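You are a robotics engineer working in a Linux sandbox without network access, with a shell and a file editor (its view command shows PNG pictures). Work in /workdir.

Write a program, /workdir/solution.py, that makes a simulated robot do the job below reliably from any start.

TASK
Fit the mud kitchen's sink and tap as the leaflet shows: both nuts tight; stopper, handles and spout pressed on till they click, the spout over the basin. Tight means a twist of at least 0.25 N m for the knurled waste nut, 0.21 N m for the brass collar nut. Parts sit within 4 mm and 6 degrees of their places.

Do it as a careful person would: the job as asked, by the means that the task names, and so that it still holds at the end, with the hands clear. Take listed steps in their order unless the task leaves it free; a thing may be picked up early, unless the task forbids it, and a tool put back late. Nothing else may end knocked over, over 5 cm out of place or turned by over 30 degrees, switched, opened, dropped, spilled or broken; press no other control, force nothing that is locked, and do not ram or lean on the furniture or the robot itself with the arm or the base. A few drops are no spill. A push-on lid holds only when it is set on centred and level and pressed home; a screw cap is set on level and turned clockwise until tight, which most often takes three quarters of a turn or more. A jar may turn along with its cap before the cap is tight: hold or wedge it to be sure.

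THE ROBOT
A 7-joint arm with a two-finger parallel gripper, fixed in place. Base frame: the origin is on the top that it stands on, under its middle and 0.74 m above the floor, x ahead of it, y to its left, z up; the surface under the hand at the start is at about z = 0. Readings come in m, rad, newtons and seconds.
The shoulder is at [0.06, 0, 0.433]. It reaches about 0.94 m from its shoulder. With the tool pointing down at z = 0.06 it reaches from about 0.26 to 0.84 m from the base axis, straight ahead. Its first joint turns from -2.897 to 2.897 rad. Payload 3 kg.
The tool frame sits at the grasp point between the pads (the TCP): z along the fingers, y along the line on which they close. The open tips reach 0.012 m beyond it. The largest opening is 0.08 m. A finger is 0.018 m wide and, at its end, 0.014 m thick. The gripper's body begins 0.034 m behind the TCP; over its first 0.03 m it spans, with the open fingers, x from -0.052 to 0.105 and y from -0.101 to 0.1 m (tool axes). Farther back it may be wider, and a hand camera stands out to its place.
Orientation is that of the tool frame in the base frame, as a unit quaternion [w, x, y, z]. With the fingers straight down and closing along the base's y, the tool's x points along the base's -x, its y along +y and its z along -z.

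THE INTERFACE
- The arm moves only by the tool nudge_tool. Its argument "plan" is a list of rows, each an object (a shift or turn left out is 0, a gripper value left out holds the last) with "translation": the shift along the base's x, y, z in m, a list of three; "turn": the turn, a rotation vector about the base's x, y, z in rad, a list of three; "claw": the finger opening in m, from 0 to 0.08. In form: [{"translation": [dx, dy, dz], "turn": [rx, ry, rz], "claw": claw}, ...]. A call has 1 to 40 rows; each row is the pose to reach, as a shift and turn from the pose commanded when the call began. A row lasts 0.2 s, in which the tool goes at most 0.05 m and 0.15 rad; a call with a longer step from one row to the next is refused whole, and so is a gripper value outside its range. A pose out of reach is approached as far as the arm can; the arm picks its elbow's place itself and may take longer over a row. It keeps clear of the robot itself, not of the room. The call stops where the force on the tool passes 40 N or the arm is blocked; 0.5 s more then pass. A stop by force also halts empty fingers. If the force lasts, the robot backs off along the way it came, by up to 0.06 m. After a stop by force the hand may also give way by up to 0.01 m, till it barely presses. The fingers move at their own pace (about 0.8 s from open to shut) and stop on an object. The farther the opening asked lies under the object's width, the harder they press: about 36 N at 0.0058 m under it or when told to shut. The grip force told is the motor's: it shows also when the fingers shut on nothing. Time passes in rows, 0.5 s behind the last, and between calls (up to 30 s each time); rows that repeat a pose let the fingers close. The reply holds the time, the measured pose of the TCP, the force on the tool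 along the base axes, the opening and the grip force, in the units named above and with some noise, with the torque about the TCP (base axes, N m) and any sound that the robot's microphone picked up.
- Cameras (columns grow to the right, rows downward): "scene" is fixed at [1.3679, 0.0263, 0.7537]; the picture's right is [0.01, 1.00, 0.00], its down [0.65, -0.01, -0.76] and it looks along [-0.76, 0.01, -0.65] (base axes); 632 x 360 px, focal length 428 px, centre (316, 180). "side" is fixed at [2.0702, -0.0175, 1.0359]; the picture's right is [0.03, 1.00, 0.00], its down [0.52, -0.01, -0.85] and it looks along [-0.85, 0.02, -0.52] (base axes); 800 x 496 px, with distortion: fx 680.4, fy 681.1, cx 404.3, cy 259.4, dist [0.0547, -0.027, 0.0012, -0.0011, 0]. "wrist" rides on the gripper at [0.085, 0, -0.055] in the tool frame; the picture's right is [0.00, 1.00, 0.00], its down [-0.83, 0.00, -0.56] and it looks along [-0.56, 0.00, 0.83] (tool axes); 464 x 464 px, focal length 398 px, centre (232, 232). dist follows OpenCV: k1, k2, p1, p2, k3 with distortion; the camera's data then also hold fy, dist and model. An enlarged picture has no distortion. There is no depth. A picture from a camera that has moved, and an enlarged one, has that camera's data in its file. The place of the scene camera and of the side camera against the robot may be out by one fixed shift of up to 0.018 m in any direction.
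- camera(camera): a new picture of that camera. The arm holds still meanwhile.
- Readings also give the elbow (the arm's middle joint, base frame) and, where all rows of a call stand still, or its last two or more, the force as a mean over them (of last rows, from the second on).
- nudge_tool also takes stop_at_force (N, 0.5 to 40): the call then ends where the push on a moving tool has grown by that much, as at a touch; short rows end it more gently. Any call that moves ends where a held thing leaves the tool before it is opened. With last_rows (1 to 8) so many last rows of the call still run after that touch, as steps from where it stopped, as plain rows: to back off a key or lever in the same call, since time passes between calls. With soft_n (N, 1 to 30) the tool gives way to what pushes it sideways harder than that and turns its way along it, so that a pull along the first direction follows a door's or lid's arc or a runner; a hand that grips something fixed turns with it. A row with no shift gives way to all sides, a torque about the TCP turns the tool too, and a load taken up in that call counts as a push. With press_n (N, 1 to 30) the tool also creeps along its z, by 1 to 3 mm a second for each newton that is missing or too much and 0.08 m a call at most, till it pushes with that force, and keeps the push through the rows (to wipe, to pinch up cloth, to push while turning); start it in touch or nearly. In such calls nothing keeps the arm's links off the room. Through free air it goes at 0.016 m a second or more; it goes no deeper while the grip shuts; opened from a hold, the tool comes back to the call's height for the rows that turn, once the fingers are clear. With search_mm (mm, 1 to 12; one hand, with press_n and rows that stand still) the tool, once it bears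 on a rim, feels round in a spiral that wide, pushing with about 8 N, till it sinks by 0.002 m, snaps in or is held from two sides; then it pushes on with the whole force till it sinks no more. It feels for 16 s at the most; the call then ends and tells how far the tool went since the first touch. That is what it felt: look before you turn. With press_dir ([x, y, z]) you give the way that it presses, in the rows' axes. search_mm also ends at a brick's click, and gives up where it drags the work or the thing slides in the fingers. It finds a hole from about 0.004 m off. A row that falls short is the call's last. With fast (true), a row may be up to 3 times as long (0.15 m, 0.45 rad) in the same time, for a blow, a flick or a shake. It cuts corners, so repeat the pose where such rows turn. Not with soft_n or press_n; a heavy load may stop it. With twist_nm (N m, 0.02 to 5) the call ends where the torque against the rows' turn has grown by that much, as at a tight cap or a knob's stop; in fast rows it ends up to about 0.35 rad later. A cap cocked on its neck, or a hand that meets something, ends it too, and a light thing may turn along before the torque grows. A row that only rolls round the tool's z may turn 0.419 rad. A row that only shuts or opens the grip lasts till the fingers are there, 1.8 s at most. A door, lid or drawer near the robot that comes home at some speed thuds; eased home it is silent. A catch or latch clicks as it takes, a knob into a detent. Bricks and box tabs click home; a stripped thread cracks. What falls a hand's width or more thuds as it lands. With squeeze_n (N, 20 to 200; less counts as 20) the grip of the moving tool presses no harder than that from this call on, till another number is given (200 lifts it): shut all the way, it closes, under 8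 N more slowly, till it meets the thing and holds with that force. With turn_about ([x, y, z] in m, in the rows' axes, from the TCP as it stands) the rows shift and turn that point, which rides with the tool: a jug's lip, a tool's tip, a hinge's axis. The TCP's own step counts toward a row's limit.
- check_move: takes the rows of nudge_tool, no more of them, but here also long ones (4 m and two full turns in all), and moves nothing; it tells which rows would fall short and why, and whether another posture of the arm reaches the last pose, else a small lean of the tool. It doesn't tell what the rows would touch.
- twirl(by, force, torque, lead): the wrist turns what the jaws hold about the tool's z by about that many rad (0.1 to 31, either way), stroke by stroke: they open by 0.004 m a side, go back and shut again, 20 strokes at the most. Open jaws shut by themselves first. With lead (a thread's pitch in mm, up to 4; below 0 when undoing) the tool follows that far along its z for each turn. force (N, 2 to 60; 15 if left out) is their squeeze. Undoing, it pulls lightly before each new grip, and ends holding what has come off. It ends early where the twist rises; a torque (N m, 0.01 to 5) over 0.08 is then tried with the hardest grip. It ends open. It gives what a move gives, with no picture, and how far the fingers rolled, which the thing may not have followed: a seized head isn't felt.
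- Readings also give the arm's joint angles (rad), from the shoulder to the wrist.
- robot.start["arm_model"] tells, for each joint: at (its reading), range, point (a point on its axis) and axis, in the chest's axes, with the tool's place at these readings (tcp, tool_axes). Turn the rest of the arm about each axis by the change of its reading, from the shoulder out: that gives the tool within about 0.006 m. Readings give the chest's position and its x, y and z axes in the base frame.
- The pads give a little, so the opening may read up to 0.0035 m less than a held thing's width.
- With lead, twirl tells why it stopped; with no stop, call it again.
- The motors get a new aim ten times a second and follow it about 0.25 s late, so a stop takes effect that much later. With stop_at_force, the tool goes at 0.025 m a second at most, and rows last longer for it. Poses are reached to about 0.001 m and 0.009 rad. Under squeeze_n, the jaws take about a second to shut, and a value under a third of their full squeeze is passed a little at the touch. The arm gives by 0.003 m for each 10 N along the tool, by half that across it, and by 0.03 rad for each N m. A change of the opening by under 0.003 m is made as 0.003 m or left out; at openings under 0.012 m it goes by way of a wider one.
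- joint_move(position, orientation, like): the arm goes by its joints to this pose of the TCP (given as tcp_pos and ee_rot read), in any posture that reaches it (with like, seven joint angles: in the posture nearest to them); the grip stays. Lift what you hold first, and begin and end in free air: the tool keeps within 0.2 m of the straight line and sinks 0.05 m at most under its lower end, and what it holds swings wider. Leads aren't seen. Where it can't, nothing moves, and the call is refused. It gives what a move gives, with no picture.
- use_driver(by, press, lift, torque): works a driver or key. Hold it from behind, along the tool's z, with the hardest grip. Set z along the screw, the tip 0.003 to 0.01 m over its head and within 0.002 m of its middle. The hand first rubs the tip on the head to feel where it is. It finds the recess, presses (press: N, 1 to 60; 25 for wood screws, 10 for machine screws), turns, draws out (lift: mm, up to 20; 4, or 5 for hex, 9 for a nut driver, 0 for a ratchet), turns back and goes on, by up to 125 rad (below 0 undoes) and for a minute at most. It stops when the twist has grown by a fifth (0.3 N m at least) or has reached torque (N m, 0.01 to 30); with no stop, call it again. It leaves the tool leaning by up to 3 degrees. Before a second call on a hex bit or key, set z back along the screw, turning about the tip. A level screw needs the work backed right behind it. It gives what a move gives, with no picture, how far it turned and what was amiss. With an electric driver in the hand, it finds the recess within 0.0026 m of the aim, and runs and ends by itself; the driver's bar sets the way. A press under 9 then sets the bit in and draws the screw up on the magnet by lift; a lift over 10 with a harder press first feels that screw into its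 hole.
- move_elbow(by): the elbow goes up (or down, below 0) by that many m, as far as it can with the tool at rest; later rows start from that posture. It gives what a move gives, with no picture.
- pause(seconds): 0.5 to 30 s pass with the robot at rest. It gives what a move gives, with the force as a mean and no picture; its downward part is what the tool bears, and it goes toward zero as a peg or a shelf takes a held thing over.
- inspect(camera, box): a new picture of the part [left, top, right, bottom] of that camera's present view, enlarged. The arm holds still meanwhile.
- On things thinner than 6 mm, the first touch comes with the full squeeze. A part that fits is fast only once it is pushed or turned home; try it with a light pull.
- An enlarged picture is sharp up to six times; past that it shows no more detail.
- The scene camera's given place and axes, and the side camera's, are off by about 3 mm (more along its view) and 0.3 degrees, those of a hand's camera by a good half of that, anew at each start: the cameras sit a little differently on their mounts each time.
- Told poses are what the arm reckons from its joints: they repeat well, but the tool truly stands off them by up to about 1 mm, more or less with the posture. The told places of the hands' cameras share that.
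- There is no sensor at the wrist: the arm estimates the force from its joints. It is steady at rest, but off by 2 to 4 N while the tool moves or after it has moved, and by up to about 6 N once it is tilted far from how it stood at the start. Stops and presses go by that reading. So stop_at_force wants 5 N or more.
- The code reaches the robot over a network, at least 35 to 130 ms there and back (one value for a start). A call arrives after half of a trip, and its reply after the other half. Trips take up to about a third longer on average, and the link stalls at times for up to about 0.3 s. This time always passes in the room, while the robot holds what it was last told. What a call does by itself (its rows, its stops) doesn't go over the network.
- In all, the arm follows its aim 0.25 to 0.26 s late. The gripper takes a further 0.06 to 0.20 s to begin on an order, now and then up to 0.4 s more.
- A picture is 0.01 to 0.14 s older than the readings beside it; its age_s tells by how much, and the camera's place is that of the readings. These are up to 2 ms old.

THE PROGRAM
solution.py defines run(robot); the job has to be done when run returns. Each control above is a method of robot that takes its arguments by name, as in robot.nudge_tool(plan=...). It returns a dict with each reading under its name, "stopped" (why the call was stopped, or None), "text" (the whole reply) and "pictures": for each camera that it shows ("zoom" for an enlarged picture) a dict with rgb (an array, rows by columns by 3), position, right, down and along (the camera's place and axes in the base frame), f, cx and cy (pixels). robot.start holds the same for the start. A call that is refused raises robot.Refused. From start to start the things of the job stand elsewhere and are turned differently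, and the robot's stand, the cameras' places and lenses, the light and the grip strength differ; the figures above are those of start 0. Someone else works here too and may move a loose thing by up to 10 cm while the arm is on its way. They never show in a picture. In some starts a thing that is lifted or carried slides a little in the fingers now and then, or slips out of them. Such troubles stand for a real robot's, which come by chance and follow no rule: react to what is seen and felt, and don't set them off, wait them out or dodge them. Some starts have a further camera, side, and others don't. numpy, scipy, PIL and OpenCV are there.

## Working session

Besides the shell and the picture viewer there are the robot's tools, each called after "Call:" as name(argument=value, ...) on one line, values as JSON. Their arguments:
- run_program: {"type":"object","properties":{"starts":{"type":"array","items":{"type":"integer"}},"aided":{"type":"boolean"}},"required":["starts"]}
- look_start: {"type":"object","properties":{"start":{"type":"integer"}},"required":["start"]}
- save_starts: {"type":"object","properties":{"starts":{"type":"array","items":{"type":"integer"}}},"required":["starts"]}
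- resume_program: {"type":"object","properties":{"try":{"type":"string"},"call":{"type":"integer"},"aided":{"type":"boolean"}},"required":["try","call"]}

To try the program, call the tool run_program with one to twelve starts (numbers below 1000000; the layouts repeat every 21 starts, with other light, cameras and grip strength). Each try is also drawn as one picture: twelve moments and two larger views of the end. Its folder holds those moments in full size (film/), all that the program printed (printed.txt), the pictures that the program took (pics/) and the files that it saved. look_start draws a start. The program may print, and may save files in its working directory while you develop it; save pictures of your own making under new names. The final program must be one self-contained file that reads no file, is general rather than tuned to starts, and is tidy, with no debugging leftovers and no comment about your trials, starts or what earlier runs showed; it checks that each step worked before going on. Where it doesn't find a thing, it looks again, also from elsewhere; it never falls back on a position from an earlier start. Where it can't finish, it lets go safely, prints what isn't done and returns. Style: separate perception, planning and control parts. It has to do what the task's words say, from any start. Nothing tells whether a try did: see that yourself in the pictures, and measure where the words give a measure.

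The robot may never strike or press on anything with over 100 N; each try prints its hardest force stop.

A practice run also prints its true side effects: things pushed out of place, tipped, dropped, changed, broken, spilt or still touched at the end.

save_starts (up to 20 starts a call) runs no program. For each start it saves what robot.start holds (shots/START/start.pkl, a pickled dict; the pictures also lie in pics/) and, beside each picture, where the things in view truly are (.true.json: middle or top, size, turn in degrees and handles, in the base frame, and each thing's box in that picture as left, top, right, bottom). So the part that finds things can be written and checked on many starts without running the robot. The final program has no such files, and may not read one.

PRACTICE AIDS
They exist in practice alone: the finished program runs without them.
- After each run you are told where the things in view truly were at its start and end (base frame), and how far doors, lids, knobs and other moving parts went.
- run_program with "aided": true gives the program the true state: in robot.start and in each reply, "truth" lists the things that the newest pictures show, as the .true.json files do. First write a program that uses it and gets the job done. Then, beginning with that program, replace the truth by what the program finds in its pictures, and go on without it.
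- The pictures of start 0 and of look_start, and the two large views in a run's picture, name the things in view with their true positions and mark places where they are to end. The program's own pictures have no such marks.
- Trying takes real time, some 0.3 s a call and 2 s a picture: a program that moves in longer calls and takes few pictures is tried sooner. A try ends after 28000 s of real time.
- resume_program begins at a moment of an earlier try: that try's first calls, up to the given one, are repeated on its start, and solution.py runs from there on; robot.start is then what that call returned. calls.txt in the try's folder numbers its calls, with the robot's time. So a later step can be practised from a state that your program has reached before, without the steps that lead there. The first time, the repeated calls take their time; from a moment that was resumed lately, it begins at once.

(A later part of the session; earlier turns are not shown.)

```bash
cd /workdir; cat src/c_perception.py
```

```text
# ======================================================================================
# Perception
# ======================================================================================

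def ramp(value, low, high):
    return np.clip((value - low) / (high - low), 0, 1)


class View:
    """A wrist picture with the tool's pose; `mount` is the camera's pose on the tool."""

    def __init__(self, picture, tool, opening, mount):
        self.rgb = picture["rgb"]
        self.focal, self.centre = picture["f"], np.array([picture["cx"], picture["cy"]])
        self.tool, self.opening, self.camera = tool, opening, tool @ mount
        self.size = np.array(self.rgb.shape[1::-1])
        self.tone = cv2.GaussianBlur(np.log(self.rgb.astype(np.float32) + 25), (0, 0), 0.7)

    def project(self, points, camera=None):
        camera = self.camera if camera is None else camera
        local = (points - place(camera)) @ camera[:3, :3]
        return self.centre + self.focal * local[..., :2] / np.maximum(local[..., 2:], MM)

    def holds(self, pixels, border=3):
        return ((pixels > border) & (pixels < self.size - border)).all(-1)

    def on_level(self, pixels, height):
        """The points at that height which the pixels show."""
        rays = np.insert((pixels - self.centre) / self.focal, 2, 1, axis=-1) @ self.camera[:3, :3].T
        return place(self.camera) + rays * (height - self.camera[2, 3]) / np.minimum(rays[..., 2:], -0.1)

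    def pixel_size(self, points):
        return norm(points - place(self.camera), axis=-1) / self.focal

    @staticmethod
    def sample(image, pixels):
        """The image's values at a two-dimensional array of pixel places."""
        return cv2.remap(image, (pixels - 0.5).astype(np.float32), None, cv2.INTER_LINEAR,
                         borderMode=cv2.BORDER_REPLICATE)

    def sees(self, points, solids):
        """Which of the points lie in the picture and are not hidden by solids or fingers."""
        rays = unit(place(self.camera) - points)
        steps = np.r_[0.5, np.arange(2, 30, 2), np.arange(30, 150, 4)] * MM
        way = points[:, None] + steps[:, None] * rays[:, None]
        hidden = (distance_to(solids, way, MM) < -0.2 * MM).any(1)
        pixels = self.project(points)
        return self.holds(pixels) & ~hidden & (self.sample(self.finger_mask(), pixels[None])[0] < 0.1)

    def covered(self, solids, frame):
        """The pixels that the solids of a thing at that pose cover."""
        mask = np.zeros(self.rgb.shape[:2], np.uint8)
        for solid in solids:
            corners = carry(frame, solid.corners())
            if carry(inv(self.camera), corners)[:, 2].min() > 0:
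                cv2.fillConvexPoly(mask, cv2.convexHull(self.project(corners).clip(-9000, 9000).astype(np.int32)), 1)
        return cv2.dilate(mask, np.ones((5, 5))) > 0

    def foreign(self, things):
        """How much each pixel differs from the usual tone of the known thing that it shows, from 0 to 1."""
        tone = self.tone - 0.85 * self.tone.mean(-1, keepdims=True)
        result, left = np.ones(tone.shape[:2], np.float32), np.ones(tone.shape[:2], bool)
        for solids in sorted(things, key=lambda solids: -max(solid.corners()[:, 2].max() for solid in solids)):
            area = self.covered(solids, pose()) & left
            if area.any():
                result[area] = ramp(norm(tone[area] - np.median(tone[area], 0), axis=1), 0.1, 0.22)
                left &= ~area
        return result

    def finger_mask(self):
        return self.covered(finger_solids(self.opening), self.tool).astype(np.float32)

    def colour(self, name):
        """How well each pixel matches the named colour, from 0 to 1."""
        rgb = cv2.GaussianBlur(self.rgb.astype(np.float32), (0, 0), 0.6) + 8
        red, blue = np.log(rgb[..., 0] / rgb[..., 1]), np.log(rgb[..., 2] / rgb[..., 1])
        bright = rgb.max(-1)
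        plain = ramp(red, -0.42, -0.22) * ramp(red, 0.4, 0.2) * ramp(np.abs(blue), 0.36, 0.2)
        return {
            "red": lambda: ramp(red, 0.45, 0.7),
            "blue": lambda: ramp(blue, 0.22, 0.42),
            "brass": lambda: ramp(blue, -0.2, -0.55) * ramp(red, 0.65, 0.45),
            "steel": lambda: plain * ramp(bright, 45, 75),
            "black": lambda: ramp(red, -0.45, -0.25) * ramp(red, 0.45, 0.25) * ramp(bright, 85, 60),
            "no table": lambda: 1 - self.colour("table"),
            "table": lambda: ramp(red, -0.2, -0.4) * ramp(blue, 0.36, 0.22),
        }[name]().astype(np.float32)


class Outline:
    """The edges of a shape that one view shows, when the shape stands about at a pose."""

    def __init__(self, shape, frame, view, screens=()):
        rows = np.vstack(shape.edges)
        points, ways, tube = rows[:, :3], rows[:, 3:6], rows[:, 6:]
        side = tube * unit(np.cross(ways, points - place(inv(frame) @ view.camera)))
        both = tube[:, 0] > 0
        points = np.vstack([points + side, (points - side)[both]])
        ways = np.vstack([ways, ways[both]])
        seen = view.sees(carry(frame, points), shape.solids_at(frame) + list(screens))
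        self.view, self.points, self.ways = view, points[seen], ways[seen]

    def __len__(self):
        return len(self.points)

    def pixels(self, frame):
        return self.view.project(carry(frame, self.points))

    def normals(self, frame):
        along = unit(self.view.project(carry(frame, self.points + 0.1 * MM * self.ways)) - self.pixels(frame))
        return along[..., ::-1] * (-1, 1)

    def strength(self, frames, gap):
        """How clearly each point lies on an edge (0 to 1), for each of a stack of poses."""
        pixels, normals = self.pixels(frames), gap * self.normals(frames)
        step = norm(self.view.sample(self.view.tone, pixels + normals)
                    - self.view.sample(self.view.tone, pixels - normals), axis=-1)
        return step ** 2 / (step ** 2 + EDGE_STEP ** 2)

    def match(self, frame, reach):
        """For each point the best edge within `reach` pixels: its place, normal and weight."""
        pixels, normals = self.pixels(frame), self.normals(frame)
        offsets = np.arange(-reach - 2, reach + 2.1, 0.5)
        profile = self.view.sample(self.view.tone, pixels[:, None] + offsets[:, None] * normals[:, None])
        slope = 6 * norm(gaussian_filter1d(profile, 1.2, axis=1, order=1, mode="nearest"), axis=-1)
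        peaks = (slope[:, 1:-1] > slope[:, :-2]) & (slope[:, 1:-1] >= slope[:, 2:])
        merit = peaks * np.sqrt(slope[:, 1:-1]) * np.exp(-(offsets[1:-1] / reach) ** 2)
        rows, best = np.arange(len(self)), merit.argmax(1) + 1
        left, peak, right = (slope[rows, best + k] for k in (-1, 0, 1))
        offset = offsets[best] + (0.25 * (left - right) / np.minimum(left - 2 * peak + right, -1e-6)).clip(-0.5, 0.5)
        weight = peaks[rows, best - 1] * peak ** 2 / (peak ** 2 + EDGE_STEP ** 2)
        return pixels + offset[:, None] * normals, normals, weight


EDGE_STEP = 0.15          # the change of log colour across an edge that counts as half clear
DOUBT = 0.04              # a pose away from the expected one has to fit better by this much


def outlines_of(shape, frame, views, screens=()):
    return [outline for view in views if len(outline := Outline(shape, frame, view, screens)) >= 12]


def moved(frame, pivot, change):
    """The frame after a shift and a turn (six numbers) in the pivot's axes, about its origin."""
    return pivot @ pose(change[:3], change[3:]) @ inv(pivot) @ frame


def refine(shape, frame, views, leeway, pivot, screens=(), reaches=(6, 4, 2.5, 2)):
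    """Draws the shape's edges onto the pictures' edges.

    `leeway` says how far it may well shift and turn in the pivot's axes. Returns the pose
    and the share of its edges that the pictures bear out."""
    leeway = np.asarray(leeway, float)
    free = np.flatnonzero(leeway)
    scaled, support = np.zeros(len(free)), 0.0

    def frame_at(values):
        change = np.zeros(6)
        change[free] = values * leeway[free]
        return moved(frame, pivot, change)

    outlines = outlines_of(shape, frame, views, screens)
    if not outlines:
        return frame, 0.0
    for reach in reaches:
        found = [outline.match(frame_at(scaled), reach) for outline in outlines]
        targets, normals, weights = (np.concatenate(column) for column in zip(*found))

        def misses(values):
            pixels = np.concatenate([outline.pixels(frame_at(values)) for outline in outlines])
            return ((pixels - targets) * normals).sum(1)

        slopes = np.array([(misses(scaled + 0.01 * e) - misses(scaled)) / 0.01 for e in np.eye(len(free))])
        for _ in range(3):
            miss = misses(scaled)
            trust = weights / (1 + (miss / (0.4 * reach)) ** 2) ** 2 * 30 * len(outlines) / len(miss)
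            scaled = scaled - np.linalg.solve((slopes * trust) @ slopes.T + np.eye(len(free)),
                                              (slopes * trust) @ miss + scaled)
        support = np.mean(weights * ramp(np.abs(misses(scaled)), 2.5, 1.2))
    return frame_at(scaled), support


def climb(merit, frames, pivot, spread, shares, tries=50):
    """Moves each of the poses uphill by random steps about the pivot, which is given in their frame.

    The steps are the spread times one share after another. Returns the poses, the best first."""
    random, rows = np.random.default_rng(0), np.arange(len(frames))
    for share in shares:
        steps = random.normal(size=(tries, 6)) * spread * share
        steps[0] = 0
        tried = frames[:, None] @ (pivot @ poses(steps) @ inv(pivot))
        merits = merit(tried.reshape(-1, 4, 4), share).reshape(-1, tries)
        frames = tried[rows, merits.argmax(1)]
    return frames[np.argsort(-merits.max(1))]


def distinct(frames, alike, count):
    """The first few of the poses of which no two are alike."""
    chosen = []
    for frame in frames:
        if not any(alike(frame, other) for other in chosen):
            chosen.append(frame)
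        if len(chosen) == count:
            break
    return np.array(chosen)


def fit(shape, frame, views, leeway, pivot=None, screens=(), search=None):
    """Like `refine`, after a search among the poses out to `search` either way."""
    pivot = level(place(frame), yaw_of(frame)) if pivot is None else pivot
    search = np.asarray(leeway if search is None else search, float)
    outlines = outlines_of(shape, frame, views, screens)
    if not outlines:
        return frame, 0.0
    points = outlines[0].points
    pixel = outlines[0].view.pixel_size(carry(frame, points.mean(0)))[0]
    frames = pivot @ poses(np.random.default_rng(0).uniform(-search, search, (2000, 6))) @ inv(pivot) @ frame
    span = np.median(norm(outlines[0].pixels(frames) - outlines[0].pixels(frame), axis=-1))

    def merit(stack, share):
        return sum(outline.strength(stack, np.clip(share * span, 1.2, 5)).mean(1) for outline in outlines)

    def alike(first, second):
        return norm(carry(first, points) - carry(second, points), axis=1).mean() < 2 * pixel

    frames = distinct(frames[np.argsort(-merit(frames, 0.2))], alike, 12)
    frames = climb(merit, frames, inv(frame) @ pivot, search, np.geomspace(0.2, 0.02, 8))
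    unmoved, support = refine(shape, frame, views, leeway, pivot, screens, (3, 2.5, 2))
    results = [refine(shape, start, views, leeway, pivot, screens, (3, 2.5, 2))
               for start in distinct(frames, alike, 4)]
    best, most = max(results, key=lambda result: result[1])
    return (unmoved, support) if most < support + DOUBT else refine(shape, best, views, leeway, pivot, screens, (2.5, 2))
```

```bash
cd /workdir; cat src/d_finders.py
```

```text
def find_worktop(view):
    """The worktop's pose from its red and blue dots, or None."""
    def dots(colour):
        _, _, stats, middles = cv2.connectedComponentsWithStats((view.colour(colour) > 0.4).astype(np.uint8))
        points = view.on_level(middles + 0.5, DECK * MM)
        radii = np.sqrt(stats[:, cv2.CC_STAT_AREA] / np.pi) * view.pixel_size(points)
        return points[np.abs(radii / MM - DOT_RADIUS) < 3.5]

    results = []
    for red, blue in itertools.product(dots("red"), dots("blue")):
        if abs(apart(red, blue) / MM - (DOTS["blue"] - DOTS["red"])) < 10:
            yaw = np.arctan2(red[0] - blue[0], blue[1] - red[1])
            frame = level((red + blue) / 2, yaw) @ pose((-STEM_LINE * MM, 0, -DECK * MM))
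            results.append(fit(WORKTOP, frame, [view], (0.006, 0.006, 0, 0, 0, 0.03)))
    frame, support = max(results, key=lambda result: result[1], default=(None, 0))
    return frame if support > 0.4 else None


def calibrate(views, worktop, mount):
    """The worktop's pose and the camera's true mount, from views of the worktop all round."""
    leeway = np.array([0.01, 0.01, 0, 0.002, 0.002, 0.03] + [0.004] * 3 + [0.006] * 3)

    def corrected(values):
        return np.array([worktop, mount]) @ poses((values * leeway).reshape(2, 6))

    def misses(values):
        frame, camera = corrected(values)
        return np.concatenate([((o.view.project(carry(frame, o.points), o.view.tool @ camera) - targets)
                                * normals).sum(1) * weights for o, (targets, normals, weights) in found] + [values])

    values = np.zeros(12)
    for reach in (10, 6, 4, 3, 2, 2):
        frame, camera = corrected(values)
        for view in views:
            view.camera = view.tool @ camera
        found = [(o, o.match(frame, reach)) for o in outlines_of(WORKTOP, frame, views)]
        values = least_squares(misses, values, loss="cauchy", f_scale=reach / 4).x
    return corrected(values)


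def find_leaflet(views, worktop):
    """The leaflet stands behind the worktop; it is told by the table's colour round its face."""
    def face(across, up):
        return np.array([(LEAFLET_TOP[0] * u, y, LEAFLET_TOP[1] * u) for y in across for u in up]) * MM

    width, height = np.linspace(-195, 195, 9), np.linspace(0.05, 0.95, 6)
    inner = np.vstack([face(width, (0.05, 0.5, 0.95)), face((-195, 195), height)])
    outer = np.vstack([face(width, (0,)) + 0.015 * EX, face((-225, 225), height)])
    frames = np.array([worktop @ level((x, y, 0), yaw) for x in np.arange(-0.42, -0.15, 0.01)
                       for y in np.arange(-0.22, 0.221, 0.01) for yaw in np.arange(-0.6, 0.61, 0.05)])
    merit = 0
    for view in views:
        table = view.colour("table") - 0.5
        table[view.covered(finger_solids(view.opening), view.tool) | view.covered(WORKTOP.solids, worktop)] = 0
        table = cv2.copyMakeBorder(table[1:-1, 1:-1], 1, 1, 1, 1, cv2.BORDER_CONSTANT, value=0)
        merit += (view.sample(table, view.project(carry(frames, outer))).mean(1)
                  - view.sample(table, view.project(carry(frames, inner))).mean(1))
    screens = WORKTOP.solids_at(worktop)
    return fit(LEAFLET, frames[np.argmax(merit)], views, (0.012, 0.015, 0, 0, 0, 0.05), screens=screens)


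CELL = 2 * MM


def stencils(shape):
    """For each way that the shape may be turned: its area seen from above, and a band round it."""
    skin = shape.skin(CELL)
    reach = apart(skin, 0).max()
    middle = int(reach / CELL) + 8
    for yaw in np.arange(0, min(shape.period, np.pi) or 1e-3, 0.008 / reach):
        area = np.zeros((2 * middle + 1,) * 2, np.float32)
        area[tuple(np.round(carry(level((0, 0, 0), yaw), skin)[:, :2] / CELL).astype(int).T + middle)] = 1
        area = cv2.morphologyEx(area, cv2.MORPH_CLOSE, np.ones((2, 2)), anchor=(0, 0))
        band = cv2.dilate(area, np.ones((11, 11))) - cv2.dilate(area, np.ones((3, 3)))
        yield yaw, area / area.sum(), band / band.sum()


def colour_matches(shape, view, height, possible, count=3):
    """The best places (match, pose) for the shape, standing at that height, going by its colour."""
    middle = view.on_level(view.centre, height + shape.top)
    steps = np.arange(-0.8, 0.8, CELL / norm(middle - place(view.camera))) * norm(middle - place(view.camera))
    cells = middle + steps[:, None, None] * EX + steps[None, :, None] * EY
    pixels = view.project(cells)
    shown = view.holds(pixels) & (view.sample(view.finger_mask(), pixels) < 0.5)
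    colour = view.sample(view.colour(shape.colour), pixels) * shown
    doubt = np.where(shown, colour, 0.5).astype(np.float32)
    yaws, matches = [], []
    for yaw, area, band in stencils(shape):
        yaws.append(yaw)
        matches.append(cv2.filter2D(colour, -1, area) * (1 - cv2.filter2D(doubt, -1, band)) ** 2)
    best, which = np.max(matches, 0) * possible(cells - shape.top * UP), np.argmax(matches, 0)
    results = []
    for _ in range(count):
        cell = np.unravel_index(best.argmax(), best.shape)
        results.append((best[cell], level(cells[cell] - shape.top * UP, yaws[which[cell]])))
        best[apart(cells, cells[cell]) < 0.03] = 0
    return results


def find_part(shape, views, height, screens, possible):
    """The likeliest pose for an upright part, and its merit from 0 to 1."""
    matches = [(match, frame, view) for view in views
               for match, frame in colour_matches(shape, view, height, possible) if match > 0.15]
    turn = 0.012 / apart(shape.skin(), 0).max() if shape.period else 0
    best = None, 0.0
    for match, frame, view in sorted(matches, key=lambda entry: -entry[0])[:5]:
        for yaw in (0, np.pi) if shape.period > np.pi else (0,):
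            found, support = fit(shape, frame @ level((0, 0, 0), yaw), [view], (0.005, 0.005, 0, 0, 0, turn),
                                 screens=screens)
            if (merit := support * np.sqrt(match)) > best[1]:
                best = found, merit
    return best


NEUTRAL = 0.35            # the colour match that speaks neither for a pose nor against it


def patches(view, colour):
    """For each patch of the colour map: its middle pixel, its mask, its width and the side of its area."""
    mask = cv2.morphologyEx((colour > 0.4).astype(np.uint8), cv2.MORPH_CLOSE, np.ones((7, 7)))
    count, labels, stats, middles = cv2.connectedComponentsWithStats(mask)
    for label in range(1, count):
        pixel = view.pixel_size(view.on_level(middles[label], 0.04))
        yield middles[label], labels == label, norm(stats[label, 2:4]) * pixel, np.sqrt(stats[label, 4]) * pixel


def find_lying(shape, target, views, colours, screens):
    """The pose of a part that lies near the target in whatever way, and its merit from 0 to 1.

    Chrome shows its colour only where it faces the sky. So the upward faces are first brought
    onto as much of the colour as they can cover in all of the views, and then the edges are fitted."""
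    skin, normals = shape.surface(240)
    middle = pose(shape.ball[0])
    levers = np.array([np.sqrt(np.mean(np.cross(skin - place(middle), axis) ** 2) * 3) for axis in np.eye(3)])
    spread = np.r_[1, 1, 1, 1 / levers * (1, 1, bool(shape.period))]

    def match(stack):
        """How much each point faces upwards, and how well it has the colour."""
        points = carry(stack, skin)
        return ramp(stack[..., 2, :3] @ normals.T, 0.3, 1), np.mean(
            [view.sample(colour, view.project(points)) for view, colour in zip(views, colours)], 0)

    def cover(stack, _):
        upward, colour = match(stack)
        under_table = -(stack[:, 2, :3] @ skin.T).min(1) - stack[:, 2, 3] - MM
        return (upward * (colour - NEUTRAL)).mean(1) - 10 * under_table.clip(0)

    def alike(first, second):
        return distance_to(shape.solids, carry(inv(first) @ second, skin), 0.01).max() < 4 * MM

    tips = [(0, 0, 0), np.pi * EX] + [side * np.pi / 2 * axis for side in (-1, 1) for axis in (EX, EY)]
    turns = [level((0, 0, 0), yaw) @ pose(turn=tip) for tip in tips for yaw in np.arange(0, 2 * np.pi, 0.7)]
    turns += list(poses(np.c_[np.zeros((40, 3)), Rotation.random(40, 0).as_rotvec()]))
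    frames = pose(target) @ np.array(turns) @ inv(middle)
    frames = climb(cover, frames, middle, spread * (1, 1, 1, 0, 0, 0), (0.02, 0.01, 0.005), 20)
    frames = climb(cover, frames, middle, spread, np.geomspace(0.007, 0.0007, 12), 20)
    best = None, 0.0
    for frame in distinct(frames, alike, 14):
        frame, support = fit(shape, frame, views, 0.002 * spread, frame @ middle, screens)
        upward, colour = match(frame[None])
        sunk = -distance_to(screens, carry(frame, skin), 0).min()
        merit = support * ramp(np.average(colour, weights=upward), 0.1, 0.7) ** 0.5 * ramp(sunk, 0.012, 0.002)
        if merit > best[1]:
            best = frame, merit
    return best


def colour_share(shape, frame, view, screens=()):
    """How well the part has its colour if it stands at that pose: its top, or the whole of it."""
    skin = shape.skin(4 * MM)
    skin = skin[view.sees(carry(frame, skin), shape.solids_at(frame) + list(screens))]
    if not len(skin):
        return 0.0
    match = view.sample(view.colour(shape.colour), view.project(carry(frame, skin))[None])[0]
    on_top = np.abs(skin[:, 2] - shape.top) < 2.5 * MM
    return max(match.mean(), match[on_top].mean() if on_top.sum() >= 3 else 0.0)


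class Scene:
    """What has been seen: the worktop, the leaflet, the wooden rests and the parts."""

    def __init__(self):
        self.worktop = None
        self.parts = {}
        self.others = {"unexplored": [box((-2000, 2000), (-2000, 2000), (0, 280))]}
        self.last_seen = {}       # where the parts that are missing were last
        self.bare_spots = []      # places on the table that parts were handed out on

    def solids(self, without=None):
        parts = [SHAPES[name].solids_at(frame) for name, frame in self.parts.items() if name != without]
        return sum([*self.others.values(), *parts], [TABLE])

    def screens(self, without=None):
        return [solid for key, solids in self.others.items() if key != "unexplored" for solid in solids] + [
            solid for name, frame in self.parts.items() if name != without for solid in SHAPES[name].solids_at(frame)]

    def set_worktop(self, frame):
        self.worktop, self.others["worktop"] = frame, WORKTOP.solids_at(frame)

    def seat(self, name, height=None):
        x, y, z = PARTS[name].seat
        return self.worktop @ level(np.array([x, y, z if height is None else height]) * MM, PARTS[name].turn)

    def offset(self, name):
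        """How far the part is from its seat: sideways, upwards and by its angle."""
        frame, period = inv(self.seat(name)) @ self.parts[name], SHAPES[name].period
        turn = abs(wrap(yaw_of(frame), period)) if period else 0
        return apart(place(frame), 0), frame[2, 3], max(tilt_of(frame), turn)

    def is_set_on(self, name):
        if name not in self.parts:
            return False
        aside, above, angle = self.offset(name)
        low = above < (PARTS[name].set_on - PARTS[name].seat[2] + 3) * MM
        return low and (aside < 0.02 if name == "basin" else aside < 4 * MM and angle < 0.15)

    def is_home(self, name):
        """The seal may still sit up its tube; the nut takes it down."""
        aside, above, angle = self.offset(name)
        return self.is_set_on(name) and aside < 4 * MM and (name == "seal" or above < 3 * MM and angle < 0.07)

    def lose(self, name):
        if name in self.parts:
            self.last_seen[name] = spot(self.parts.pop(name), *SHAPES[name].ball[0])

    def in_bounds(self, points):
        x, y, _ = np.moveaxis(carry(inv(self.worktop), points), -1, 0)
        return (np.abs(x + 0.13) < 0.33) & (np.abs(y) < 0.65)

    def on_table(self, points):
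        free = distance_to(self.others["worktop"] + self.others.get("leaflet", []), points * (1, 1, 0), 0.01) > 0.008
        return free & (apart(points, place(self.worktop)) > 0.12) & self.in_bounds(points)

    def put(self, name, frame):
        """Notes where a part is, and with it the wooden rest that it may be on."""
        self.parts[name] = frame
        if tilt_of(frame) < 0.1 and abs(frame[2, 3] - REST_HEIGHT.get(name, -1)) < 3 * MM:
            if name == "seal":
                self.others["seal rest"] = [solid.at(level(place(frame) * (1, 1, 0))) for solid in SEAL_REST]
            if name == "spout":
                board = level(place(frame), yaw_of(frame)) @ pose(-place(SPOUT_ON_BOARD))
                self.others["board"] = [solid.at(board) for solid in BOARD]

    def find_handed_out(self, name, views):
        """Looks all over the views for a part that stands as it was handed out."""
        screens = self.others["worktop"] + self.others.get("leaflet", [])
        shape, height = (BOARD_WITH_SPOUT, 0) if name == "spout" else (SHAPES[name], REST_HEIGHT.get(name, 0))
        frame, merit = find_part(shape, views, height, screens, self.on_table)
        note("search", name, merit, frame)
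        if merit < (0.45 if name == "spout" else 0.55):
            return False
        self.put(name, frame @ SPOUT_ON_BOARD if name == "spout" else frame)
        if name not in REST_HEIGHT:
            self.bare_spots.append(place(frame))
        return True

    def stray_colour(self, name, view):
        """Where the view shows the part's colour, other than on the things that are known."""
        hidden = view.covered(self.others["leaflet"] + ROBOT_STAND, pose()) | (view.finger_mask() > 0)
        things = [[solid] for solid in self.others["worktop"]]
        things += [self.others[key] for key in ("board", "seal rest") if key in self.others]
        things += [SHAPES[other].solids_at(frame) for other, frame in self.parts.items() if other != name]
        colour = np.where(hidden, np.float32(NEUTRAL), view.colour(SHAPES[name].colour) * view.foreign(things))
        for _, mask, width, _ in patches(view, colour):
            if width > 6 * SHAPES[name].ball[1]:
                colour[mask] = NEUTRAL
        return colour

    def leads(self, name, view):
        """The places where the view may show a missing part, the likeliest first."""
        leads, radius = [], SHAPES[name].ball[1]
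        for pixel, _, width, side in patches(view, self.stray_colour(name, view)):
            if width > 0.7 * radius and side > 0.25 * radius:
                ray = np.linspace(place(view.camera), view.on_level(pixel, 0), 200)
                point = ray[np.argmax(distance_to(self.solids(name), ray, 0.02) < 0.01)]
                if self.in_bounds(point):
                    away = apart(point, self.last_seen.get(name, point))
                    leads.append((abs(np.log(width / (2.4 * radius))) + away / 0.3, point))
        return [point for _, point in sorted(leads, key=lambda lead: lead[0])]

    def find_stray(self, name, target, views):
        """Looks for a part in views from round the target. It may have fallen over or onto something."""
        shape = SHAPES[name]
        colours = [self.stray_colour(name, view) for view in views]
        frame, merit = find_lying(shape, target, views, colours, self.screens(name))
        note("stray", name, merit, frame, views)
        if merit < 0.5:
            return False
        frame = shape.squared(frame)
        if frame[2, 2] > np.cos(0.08) and abs(frame[2, 3]) < 2.5 * MM:
            frame = level(place(frame) * (1, 1, 0), yaw_of(frame))
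        self.put(name, frame)
        return True

    def confirm(self, name, views, leeway, search=None, pivot=None, shape=None):
        """Looks for a part about where it was last known, and notes where it is."""
        shape, screens, frame = shape or SHAPES[name], self.screens(name), self.parts[name]
        pivot = level(place(frame), yaw_of(frame)) if pivot is None else pivot
        shows = np.r_[1, 1, 1, (np.abs(frame[:3, 2] @ pivot[:3, :3]) < 0.85) | bool(shape.period)]
        frame, support = fit(shape, frame, views, leeway * shows, pivot, screens, (search or leeway) * shows)
        colour = max(colour_share(shape, frame, view, screens) for view in views)
        note("confirm", name, support, colour, frame, self.parts[name], pivot, views)
        if support < 0.4 or colour < 0.3:
            return False
        self.parts[name] = frame
        return True
```

```bash
cd /workdir; cat src/e_planning.py
```

```text
# ======================================================================================
# Planning
# ======================================================================================

class Kinematics:
    """The arm's joints, for whole stacks of postures. The elbow is always planned upright."""

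    def __init__(self, start):
        model = start["arm_model"]
        chest = np.array(start["chest position"])
        self.zero, self.limits = np.array(model["at"]), np.array(model["range"])
        self.points, self.axes = np.array(model["point"]) + chest, unit(np.array(model["axis"]))
        self.tool = tool_pose(start)
        self.shoulder = self.points[0]

    def forward(self, joints):
        """The tool's poses, and each joint's axis and a point on it."""
        turn, shift = np.tile(np.eye(3), (len(joints), 1, 1)), np.zeros((len(joints), 3))
        axes, points = [], []
        for axis, point, angle in zip(self.axes, self.points, (joints - self.zero).T):
            axes.append(turn @ axis)
            points.append(turn @ point + shift)
            turn = turn @ Rotation.from_rotvec(np.outer(angle, axis)).as_matrix()
            shift = points[-1] - turn @ point
        frames = np.tile(np.eye(4), (len(joints), 1, 1))
        frames[:, :3, :3], frames[:, :3, 3] = turn, shift
        return frames @ self.tool, np.stack(axes, 1), np.stack(points, 1)

    def azimuth(self, points):
        return np.arctan2(points[..., 1] - self.shoulder[1], points[..., 0] - self.shoulder[0])

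    def solve(self, tools):
        """Joints for each tool pose, and how far they stay from their ends (below 0: out of reach)."""
        tools = np.asarray(tools)
        azimuth = self.azimuth(place(tools) - 0.21 * tools[:, :3, 2])
        middle = self.limits[6].mean()
        roll = middle + wrap(azimuth - np.arctan2(-tools[:, 0, 1], tools[:, 1, 1]) - middle)
        joints = np.c_[azimuth, np.tile([0.4, 0, 2.0, 0, 0.8], (len(tools), 1)), roll]
        for _ in range(30):
            reached, axes, points = self.forward(joints)
            turn = Rotation.from_matrix(tools[:, :3, :3] @ np.swapaxes(reached[:, :3, :3], 1, 2)).as_rotvec()
            error = np.c_[place(tools) - place(reached), turn]
            if np.abs(error).max() < 1e-4:
                break
            slopes = np.concatenate([np.cross(axes, place(reached)[:, None] - points), axes], 2)
            slopes[:, 2] = 0
            step = slopes @ np.linalg.solve(np.swapaxes(slopes, 1, 2) @ slopes + 2e-4 * np.eye(6), error[..., None])
            joints += step[..., 0] / np.maximum(1, np.abs(step).max(1) / 0.4)
        joints[:, 6] = middle + wrap(joints[:, 6] - middle)
        slack = np.minimum(joints - self.limits[:, 0], self.limits[:, 1] - joints)
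        slack[:, 3] = np.minimum(slack[:, 3], joints[:, 3] - STRAIGHTEST_ELBOW)
        return joints, np.where(np.abs(error).max(1) < 5e-4, slack.min(1), -1.0)

    def is_wound(self, joints):
        """Whether the wrist has flipped over on the way and run into its ends."""
        return abs(joints[4]) > np.pi / 2 and (joints[5] < -0.3 or abs(joints[4]) > self.limits[4, 1] - 0.1)

    def link_balls(self, joints):
        """Middles of balls of LINK_RADIUS that cover the forearm and the wrist."""
        tools, axes, points = self.forward(joints)
        elbow, wrist, across = points[:, 3], points[:, 5], axes[:, 5]
        balls = [wrist + share * (elbow - wrist) + side * across
                 for share in (0, 0.15, 0.3, 0.45) for side in (-0.005, 0.07)]
        balls += [wrist + share * (elbow - wrist) for share in (0.6, 0.8, 1)]
        balls += [place(tools) - back * tools[:, :3, 2] for back in (0.17, 0.21, 0.24)]
        return np.stack(balls, 1)


def tool_pose(reading):
    w, x, y, z = reading["ee_rot"]
    return pose(reading["tcp_pos"], Rotation.from_quat([x, y, z, w]).as_rotvec())


STRAIGHTEST_ELBOW = 0.54
LINK_RADIUS = 0.06
JOINT_SLACK = 0.06
FAR = 0.08                # clearances beyond this are not told apart
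PATH_CLEARANCE = 0.02
HAND_SKIN = np.vstack([solid.skin(10 * MM) for solid in HAND])
NO_LOAD = np.zeros((0, 3))


def hand_skin(opening, load=NO_LOAD):
    return np.vstack([HAND_SKIN, load] + [solid.skin(5 * MM) for solid in finger_solids(opening)])


GRIP_GAP = -0.5 * MM
APPROACH = 0.06           # from this far back the hand looks at a part before it takes it
LIFT = 0.04
HOVER = 0.015             # from this far over its seat a part is lined up
BASIN_WALL = 0.245        # its slope
FINGERTIP = 0.012
LEANS = np.array([hand_down((0, 0, 0), 0, pitch, roll) for pitch in np.arange(-0.7, 1.01, 0.1)
                  for roll in (0, -0.25, 0.25, -0.7, 0.7)])


def grips(name):
    """The ways to hold a part from above: a cost and the tool's pose in the part's frame."""
    height = PARTS[name].grip * MM
    leans = (0, 0.2, -0.2, 0.4, -0.4, 0.6, -0.6, 0.8, -0.8)
    around = np.arange(0, 2 * np.pi, np.pi / 12)
    if name == "basin":
        return [(4 * abs(lean), level((0, 0, 0), turn) @ hand_down((0.0766, 0, height), -side * np.pi / 2, lean,
                                                                   side * BASIN_WALL))
                for turn in around for side in (-1, 1) for lean in leans[:5]]
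    if name == "spout":
        riser = [(3 * abs(lean), hand_down((0.002, 0, height), yaw, lean * np.cos(yaw)))
                 for yaw in (0, np.pi) for lean in leans if lean >= 0]
        return riser + [(1.5 + abs(lean) + abs(roll), hand_down((0.048, 0, 0.1075), yaw, lean, roll))
                        for yaw in (0, np.pi) for lean in leans[:7] for roll in leans]
    yaws = {"gasket": (0, np.pi), "bridge": (0, np.pi)}.get(name, around[3::6] if "handle" in name else around)
    shifts = {"gasket": (0, 0.05, -0.05, 0.06, -0.06, 0.07, -0.07), "bridge": (0, 0.03, -0.03)}.get(name, (0,))
    highest = SHAPES[name].skin()[:, 2].max() + FINGERTIP - 3.5 * MM
    rises = [0] + [rise for rise in (0.0035, 0.007) if height + rise <= highest]
    return [(3 * abs(lean) + 10 * abs(shift) + 300 * rise,
             hand_down((shift, 0, height + rise + FINGERTIP * (np.cos(lean) - 1) + 0.0095 * abs(np.sin(lean))),
                       yaw, lean))
            for yaw in yaws for shift in shifts for lean in leans for rise in rises]


def side_grips(name):
    """The ways to hold a part that has fallen over, from all round each line that it can be pinched on."""
    height = SHAPES[name].top
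    plate = [pose((x, y, height / 2), turn) for x in (-0.029, 0.029)
             for y, turn in ((0, (0, 0, 0)), (-0.009, np.pi / 2 * EX), (0.009, np.pi / 2 * EX))]
    cross = [level(z * UP, yaw) for z in (0.006, 0.02) for yaw in (np.pi / 4, -np.pi / 4)]
    pinches = {"basin": [], "gasket": plate, "bridge": plate, "red handle": cross, "blue handle": cross,
               "stopper": [pose(0.0095 * UP)],
               "spout": [level(0.052 * UP, np.pi / 2), pose((0.048, 0, 0.1075), np.pi / 2 * EX)]}
    return [(50 * back + 30 * abs(pinch[0, 3]),
             pinch @ level((0, 0, 0), turn) @ pose(turn=lean * EY) @ pose(-back * UP))
            for pinch in pinches.get(name, [pose(height / 2 * UP)]) for turn in (0, np.pi)
            for lean in np.arange(0, 2 * np.pi, np.pi / 18) for back in (0.001, 0.005, 0.008)]


def rough_grips(name, frame):
    """Level grips on a small part from every side, however it lies. They only serve to move it."""
    middle, radius = SHAPES[name].ball
    return [(10 + abs(lean) + 100 * rise, inv(frame) @ hand_down(spot(frame, *middle) + rise * UP, yaw, lean))
            for yaw in np.arange(0, 2 * np.pi, np.pi / 8) for lean in (0, 0.3, 0.6, 0.9) for rise in (0.003, 0.009)
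            if radius < 0.035]


def is_upright(name, grip):
    """Whether the tool stands on the part's axis and holds it well, as it must for turning or pressing it."""
    return (tilt_of(grip) < 0.05 and apart(place(grip), 0) < (5 if name == "spout" else 2.5) * MM
            and grip[2, 3] / MM < PARTS[name].grip + 3)


def unrest(name, frames):
    """The angle between the poses and the way that the part should be set down: the spout flat, the others upright."""
    up = frames[..., 2, 1 if name == "spout" else 2]
    return np.arccos(np.clip(np.abs(up) if name == "spout" or SHAPES[name].reversible else up, -1, 1))


def ways_to_set_down(name, grip):
    """For a part in that grip: the cost, and the tool's pose over the origin, for each lean of the hand.

    The part comes as near to the table as the hand lets it."""
    load = carry(inv(grip), SHAPES[name].skin())
    part_low = carry(LEANS, load)[..., 2].min(1)
    hand_low = carry(LEANS, hand_skin(PARTS[name].opening * MM))[..., 2].min(1)
    fall = (part_low - hand_low + 2 * MM).clip(0)
    costs = unrest(name, LEANS @ inv(grip)) + 30 * fall + 0.1 * np.arccos(-LEANS[:, 2, 2]) ** 2
    tools = LEANS.copy()
    tools[:, :3, 3] = -carry(LEANS, load).mean(1) * (1, 1, 0) + np.outer(fall - part_low, UP)
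    return costs, tools


class Planner:
    def __init__(self, start):
        self.arm = Kinematics(start)
        self.shunned = []         # tool poses that the hand did not get to

    def clearance(self, joints, skin, solids):
        """For each posture, the gap between the solids and the hand's skin or the arm."""
        hand = distance_to([*solids, *ROBOT_STAND], carry(self.arm.forward(joints)[0], skin), FAR).min(1)
        links = distance_to([*solids, TABLE], self.arm.link_balls(joints), FAR + LINK_RADIUS).min(1)
        return np.minimum(hand, links - LINK_RADIUS)

    def via(self, tool, height):
        """Joints that hold the tool at the height, as nearly over its place as they can."""
        outward = heading(self.arm.azimuth(place(tool)))
        rise = max(0, height - tool[2, 3]) * UP
        shifts = sorted(np.arange(-0.24, 0.25, 0.02), key=abs)
        joints, slack = self.arm.solve([shifted(tool, rise + shift * outward) for shift in shifts])
        return joints[np.argmax(np.minimum(slack, 0.3))]

    def route(self, start, goal, skin, solids):
        """Tool poses from start to goal, with their clearances, over the lowest way that is free."""
        ends, slack = self.arm.solve([start, goal])
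        if slack[1] < 0:
            raise Trouble("a place is out of reach")
        gaps = self.clearance(ends, skin, solids)
        lowest = min(start[2, 3], goal[2, 3])
        best = None
        for height in [None] + list(np.arange(lowest + 0.03, 0.52, 0.035)):
            stations = ends if height is None else [ends[0], self.via(start, height), self.via(goal, height), ends[1]]
            joints = np.vstack([np.linspace(a, b, 2 + int(np.abs(b - a).max() / 0.03))[:-1]
                                for a, b in zip(stations, stations[1:])] + [ends[1]])
            tools = self.arm.forward(joints)[0]
            gap = self.clearance(joints, skin, solids)
            needed = np.min([g - MM + 0.15 * norm(place(tools) - place(end), axis=1)
                             for g, end in zip(gaps, (start, goal))], axis=0).clip(max=PATH_CLEARANCE)
            spare = (gap - needed).min()
            if best is None or spare > best[0]:
                best = spare, gap.min(), tools, gap
            if spare >= 0:
                break
        spare, least, tools, gap = best
        if spare < 0 and least < min(5 * MM, gaps.min() - MM):
            raise Trouble("no way is free")
        tools[-1] = goal
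        return tools, gap

    def ways_to_unwind(self, joints, skin, solids):
        """High postures with a plain wrist that the joints have a free straight way to, the nearest first."""
        azimuth = self.arm.azimuth(place(self.arm.forward(joints[None])[0][0]))
        tools = [hand_down(self.arm.shoulder * (1, 1, 0) + radius * heading(azimuth) + height * UP, azimuth + turn)
                 for radius in (0.45, 0.55) for height in (0.32, 0.42) for turn in np.arange(-2, 3.5, 0.75)]
        goals, slack = self.arm.solve(tools)
        for index in np.argsort(norm(goals - joints, axis=1)):
            gaps = self.clearance(np.linspace(joints, goals[index], 60), skin, solids)
            if slack[index] > 0.2 and gaps.min() >= min(gaps[0] - MM, PATH_CLEARANCE):
                yield tools[index], goals[index]

    def choose(self, options, skin, solids, gap, accept=lambda index: True):
        """The index of the best of the options (cost, tool poses) that is in reach, clear of
        the solids by the gap and accepted; None if there is none."""
        if not options:
            return None
        counts = np.cumsum([0] + [len(tools) for _, tools in options])
        joints, slack = self.arm.solve([tool for _, tools in options for tool in tools])
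        slack = np.minimum.reduceat(slack, counts[:-1])
        twist = np.maximum.reduceat(np.abs(joints[:, 4]), counts[:-1])
        costs = np.array([cost for cost, _ in options]) + 2 * ramp(slack, 0.3, 0) ** 2 + 1.5 * ramp(twist, 1.1, 1.7)
        best, lowest = None, np.inf
        for index in np.argsort(costs):
            if slack[index] >= JOINT_SLACK and costs[index] < lowest:
                least = self.clearance(joints[counts[index]:counts[index + 1]], skin, solids).min()
                cost = costs[index] + ramp(least, gap + 0.015, gap)
                if least >= gap and cost < lowest and accept(index):
                    best, lowest = index, cost
        return best

    def effort(self, start, tools):
        """A small cost for the way that the joints have to go."""
        joints = self.arm.solve([start, *tools])[0]
        return 0.1 * np.abs(joints[1:] - joints[0]).max(1)

    def nearest(self, start, tools, skin, solids):
        """Of like tool poses, the one that suits the arm best."""
        best = self.choose([(effort, [tool]) for effort, tool in zip(self.effort(start, tools), tools)], skin, solids, 0)
        if best is None:
            raise Trouble("a place is out of reach")
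        return tools[best]

    def viewpoint(self, start, mount, target, distance, solids, screens, bearing=None, slant=0.0):
        """A tool pose whose camera looks at the target from the distance: if it can, along the
        bearing and slanted that much from straight down."""
        tools, costs = [], []
        camera_tilt = tilt_of(mount)
        for yaw in np.arange(0, 2 * np.pi, np.pi / 8) + (bearing or 0.0):
            for lean in slant + np.array([0, -0.2, 0.2, -0.4, 0.4]):
                tool = hand_down((0, 0, 0), yaw, camera_tilt - lean)
                camera = tool @ mount
                tools.append(shifted(tool, target - distance * camera[:3, 2] - place(camera)))
                costs.append(3 * abs(lean - slant) + (0 if bearing is None else 1.5 * abs(wrap(yaw - bearing))))
        costs = costs + self.effort(start, tools)

        def in_sight(index):
            sight = np.linspace(target, place(tools[index] @ mount), 40)[10:]
            return distance_to(screens + ROBOT_STAND, sight, 0.01).min() >= 0.01

        best = self.choose([(c, [t]) for c, t in zip(costs, tools)], hand_skin(0.08), solids, PATH_CLEARANCE, in_sight)
        if best is None:
            raise Trouble("no viewpoint is in reach")
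        return tools[best]

    def failures_at(self, tool):
        return sum(norm(place(tool) - place(other)) < 0.015 and norm(turn_between(tool, other)) < 0.3
                   for other in self.shunned)

    def grip(self, start, scene, name, choices, accept):
        """The best of the grips (cost, tool pose in the part's frame) that takes the part where it lies
        and is accepted; None if there is none."""
        frame, opening = scene.parts[name], PARTS[name].opening * MM
        skin = hand_skin(opening)
        choices = [(cost, grip) for cost, grip in choices if carry(frame @ grip, skin)[:, 2].min() > GRIP_GAP]
        tools = [frame @ grip for _, grip in choices]
        options = [(cost + effort + 4 * self.failures_at(tool),
                    [tool, tool @ pose(-APPROACH * UP), shifted(tool, LIFT * UP)])
                   for (cost, _), effort, tool in zip(choices, self.effort(start, tools), tools)]
        solids = [solid for solid in scene.solids(name) if solid is not TABLE]
        best = self.choose(options, skin, solids, GRIP_GAP, lambda index: accept(tools[index], choices[index][1]))
        return None if best is None else choices[best][1]

    def grip_to_fix(self, start, scene, name):
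        choices = [(cost, grip) for cost, grip in grips(name) if is_upright(name, grip)]
        return self.grip(start, scene, name, choices, lambda tool, grip: True)

    def grip_to_set_on(self, start, scene, name):
        fallen = scene.parts[name][2, 2] < np.cos(0.5)
        if fallen and name not in ("basin", "spout"):
            return None
        return self.grip(start, scene, name, self.fallen_grips(scene, name) if fallen else grips(name),
                         lambda tool, grip: self.seat(tool, scene, name, grip) is not None)

    def grip_to_set_down(self, start, scene, name):
        choices = [(cost + 5 * ways_to_set_down(name, grip)[0].min(), grip)
                   for cost, grip in self.fallen_grips(scene, name)]
        return self.grip(start, scene, name, choices,
                         lambda tool, grip: self.rest(tool, scene, name, grip) is not None)

    @staticmethod
    def fallen_grips(scene, name):
        """The grips that come from above, close about level and keep the open hand off the part."""
        frame, skin = scene.parts[name], SHAPES[name].skin(4 * MM)
        hand = HAND + finger_solids(PARTS[name].opening * MM)
        choices = side_grips(name) + rough_grips(name, frame) or grips(name)
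        return [(cost + 0.3 * tilt_of(frame @ grip) ** 2, grip) for cost, grip in choices
                if (frame @ grip)[2, 2] < -np.cos(1.1) and abs((frame @ grip)[2, 1]) < 0.6
                and distance_to(hand, carry(inv(grip), skin), 0.01).min() > 2 * MM]

    def rest(self, start, scene, name, grip):
        """The tool's pose that sets the held part down on a free spot of the table; None if there is none."""
        costs, tools = ways_to_set_down(name, grip)
        solids, radius = [solid for solid in scene.solids(name) if solid is not TABLE], SHAPES[name].ball[1]
        options = []
        for point, room in zip(scene.bare_spots, distance_to(solids, np.array(scene.bare_spots), 0.2)):
            awkward = 2 * abs(apart(point, self.arm.shoulder) - 0.55) + 2 * ramp(room, radius + 0.04, radius)
            for index in np.argsort(costs)[:4]:
                for turn in np.arange(-np.pi, np.pi, np.pi / 4):
                    tool = level(point, self.arm.azimuth(point) + turn) @ tools[index]
                    options.append((5 * costs[index] + awkward + 0.3 * abs(np.sin(turn)),
                                    [tool, tool @ pose(-0.05 * UP), shifted(tool, LIFT * UP)]))
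        skin = hand_skin(PARTS[name].opening * MM, carry(inv(grip), SHAPES[name].skin()))
        best = self.choose(options, skin, solids, 0.012)
        return None if best is None else options[best][1][0]

    def seat(self, start, scene, name, grip):
        """Of the part's like poses on its seat, the one that suits the arm best; None if none does."""
        part = PARTS[name]
        turns = np.arange(0, 2 * np.pi - 0.01, SHAPES[name].period or np.pi / 8)
        cant = pose(turn=part.cant * unit(np.cross(place(grip), UP)))
        seats = [scene.seat(name, part.set_on) @ level((0, 0, 0), turn) @ cant for turn in turns]
        rise = (part.over - part.set_on) * MM + HOVER
        efforts = self.effort(start, [seat @ grip for seat in seats])
        options = [(effort, [shifted(seat @ grip, height * UP) for height in (0.004, rise)])
                   for effort, seat in zip(efforts, seats)]
        opening = part.width if name == "basin" else part.opening
        best = self.choose(options, hand_skin(opening * MM), scene.solids(name), 0)
        return None if best is None else seats[best]
```

```bash
cd /workdir; cat src/g_control.py
```

```text
# ======================================================================================
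# Control
# ======================================================================================

ARM_GIVE = 0.3 * MM       # along the tool, for each newton


class Hand:
    """The robot's controls, in poses. `aim` is the pose that was last commanded."""

    def __init__(self, robot):
        self.robot = robot
        self.reading = robot.start
        self.aim = self.tool
        picture = robot.start["pictures"]["wrist"]
        axes = Rotation.from_matrix(np.c_[picture["right"], picture["down"], picture["along"]])
        self.mount = inv(self.tool) @ pose(picture["position"], axes.as_rotvec())
        self.clicks = 0

    @property
    def tool(self):
        return tool_pose(self.reading)

    @property
    def joints(self):
        return np.array(self.reading["joint angles"])

    @property
    def opening(self):
        return self.reading["gripper_width"]

    @property
    def push(self):
        """The force that the tool bears on with, along the fingers."""
        return -self.tool[:3, 2] @ self.reading["wrist_force"]

    def call(self, control, **arguments):
        try:
            self.reading = getattr(self.robot, control)(**arguments)
        except self.robot.Refused as refusal:
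            raise Trouble(f"{control} was refused: {refusal}") from None
        self.clicks += any(sound in str(self.reading.get("heard", "")) for sound in ("snap", "click"))
        return self.reading["stopped"]

    def look(self):
        self.call("pause", seconds=0.5)
        return View(self.robot.camera(camera="wrist")["pictures"]["wrist"], self.tool, self.opening, self.mount)

    def rows(self, tools, claw=None):
        grip = {} if claw is None else {"claw": float(claw)}
        return [{"translation": (place(tool) - place(self.aim)).tolist(),
                 "turn": turn_between(self.aim, tool).tolist(), **grip} for tool in tools]

    def run(self, tools, claw=None, **options):
        """Runs through the poses, one row each. Returns why it was stopped, if it was."""
        tools = list(tools)
        while tools:
            count = 1
            while count < min(40, len(tools)) and norm(turn_between(self.aim, tools[count])) < 2.6:
                count += 1
            stopped = self.call("nudge_tool", plan=self.rows(tools[:count], claw), **options)
            self.aim, tools = tools[count - 1], tools[count:]
            if stopped or "out of reach" in self.reading["text"]:
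                self.aim = self.tool
                return stopped or "out of reach"
        return None

    def line(self, goal, step, claw=None, **options):
        """Goes straight to the goal, by at most that step in each row."""
        count = max(norm(place(goal) - place(self.aim)) / step, norm(turn_between(self.aim, goal)) / 0.08)
        shares = np.linspace(0, 1, 2 + int(count))[1:]
        return self.run([blend(self.aim, goal, share) for share in shares], claw, **options)

    def glide(self, goal, step=0.015, claw=None):
        """A straight move through air that is known to be free."""
        stopped = self.line(goal, step, claw)
        if stopped:
            raise Trouble(f"a move was stopped: {stopped}")

    def follow(self, tools, gaps, claw=None):
        """Follows a planned route, the more slowly the nearer it passes things."""
        steps = np.clip(0.008 + 0.45 * gaps, 0.01, 0.04)
        rows, last = [], self.aim
        for tool, ahead, step in zip(tools, tools[1:], steps):
            if norm(place(ahead) - place(last)) > step or norm(turn_between(last, ahead)) > 3.2 * step:
                rows.append(tool)
                last = tool
        stopped = self.run(rows + list(tools[-1:]), claw)
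        if stopped:
            raise Trouble(f"a move was stopped: {stopped}")

    def swing(self, goal, joints):
        """Goes by the joints to the goal, into the given posture. Returns False if the robot declines."""
        x, y, z, w = Rotation.from_matrix(goal[:3, :3]).as_quat().tolist()
        try:
            stopped = self.call("joint_move", position=place(goal).tolist(), orientation=[w, x, y, z],
                                like=joints.tolist())
        except Trouble:
            return False
        self.aim = self.tool if stopped else goal
        if stopped:
            raise Trouble(f"a move was stopped: {stopped}")
        return True

    def right_elbow(self, joints):
        """Brings the arm into the given posture, or at least its elbow up, with the tool where it is."""
        if not self.swing(self.aim, joints):
            self.call("move_elbow", by=0.2)

    def lower(self, goal, step, force):
        """Goes down step by step until the tool is at the goal, taking out the arm's sideways
        error on the way. Returns False if it meets that force first."""
        for _ in range(40):
            way = place(goal) - place(self.tool)
            if way[2] > -0.7 * MM:
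                return True
            change = np.r_[0.6 * way[:2], max(way[2], -step), 0.6 * turn_between(self.tool, goal)]
            if self.line(moved(self.aim, pose(place(self.aim)), change), 0.004, stop_at_force=force):
                return False
            if self.push > force + 2:
                return False
        return False

    def sink(self, depth, force, step=0.004):
        """Goes straight down by the depth, or until the force grows by that much."""
        return self.line(shifted(self.aim, -depth * UP), step, stop_at_force=force)

    def rise(self, height):
        self.glide(shifted(self.aim, height * UP), 0.008)

    def fingers(self, opening):
        if abs(opening - self.opening) > MM or opening == 0:
            self.run([self.aim] * 4, opening)

    def press(self, force):
        """Pushes on along the fingers with that force."""
        self.run([self.aim] * 8, press_n=force)
        self.aim = self.tool

    def yield_to_force(self):
        """Moves with whatever presses on the tool."""
        for _ in range(4):
            force = np.array(self.reading["wrist_force"])
            if norm(force) > 10:
                self.run([shifted(self.aim, 0.4 * ARM_GIVE * force)] * 2)

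    def ease(self):
        """Takes back the push along the fingers, so that they can open without a jolt."""
        for _ in range(4):
            if self.push > 6:
                self.run([self.aim @ pose(-0.8 * ARM_GIVE * (self.push - 2) * UP)] * 2)
        self.aim = self.tool

    def twirl(self, torque, lead):
        """Turns a nut down its thread. Returns why it was stopped, if it was."""
        stopped = self.call("twirl", by=25, force=15, torque=torque, lead=lead)
        self.aim = self.tool
        return stopped
```

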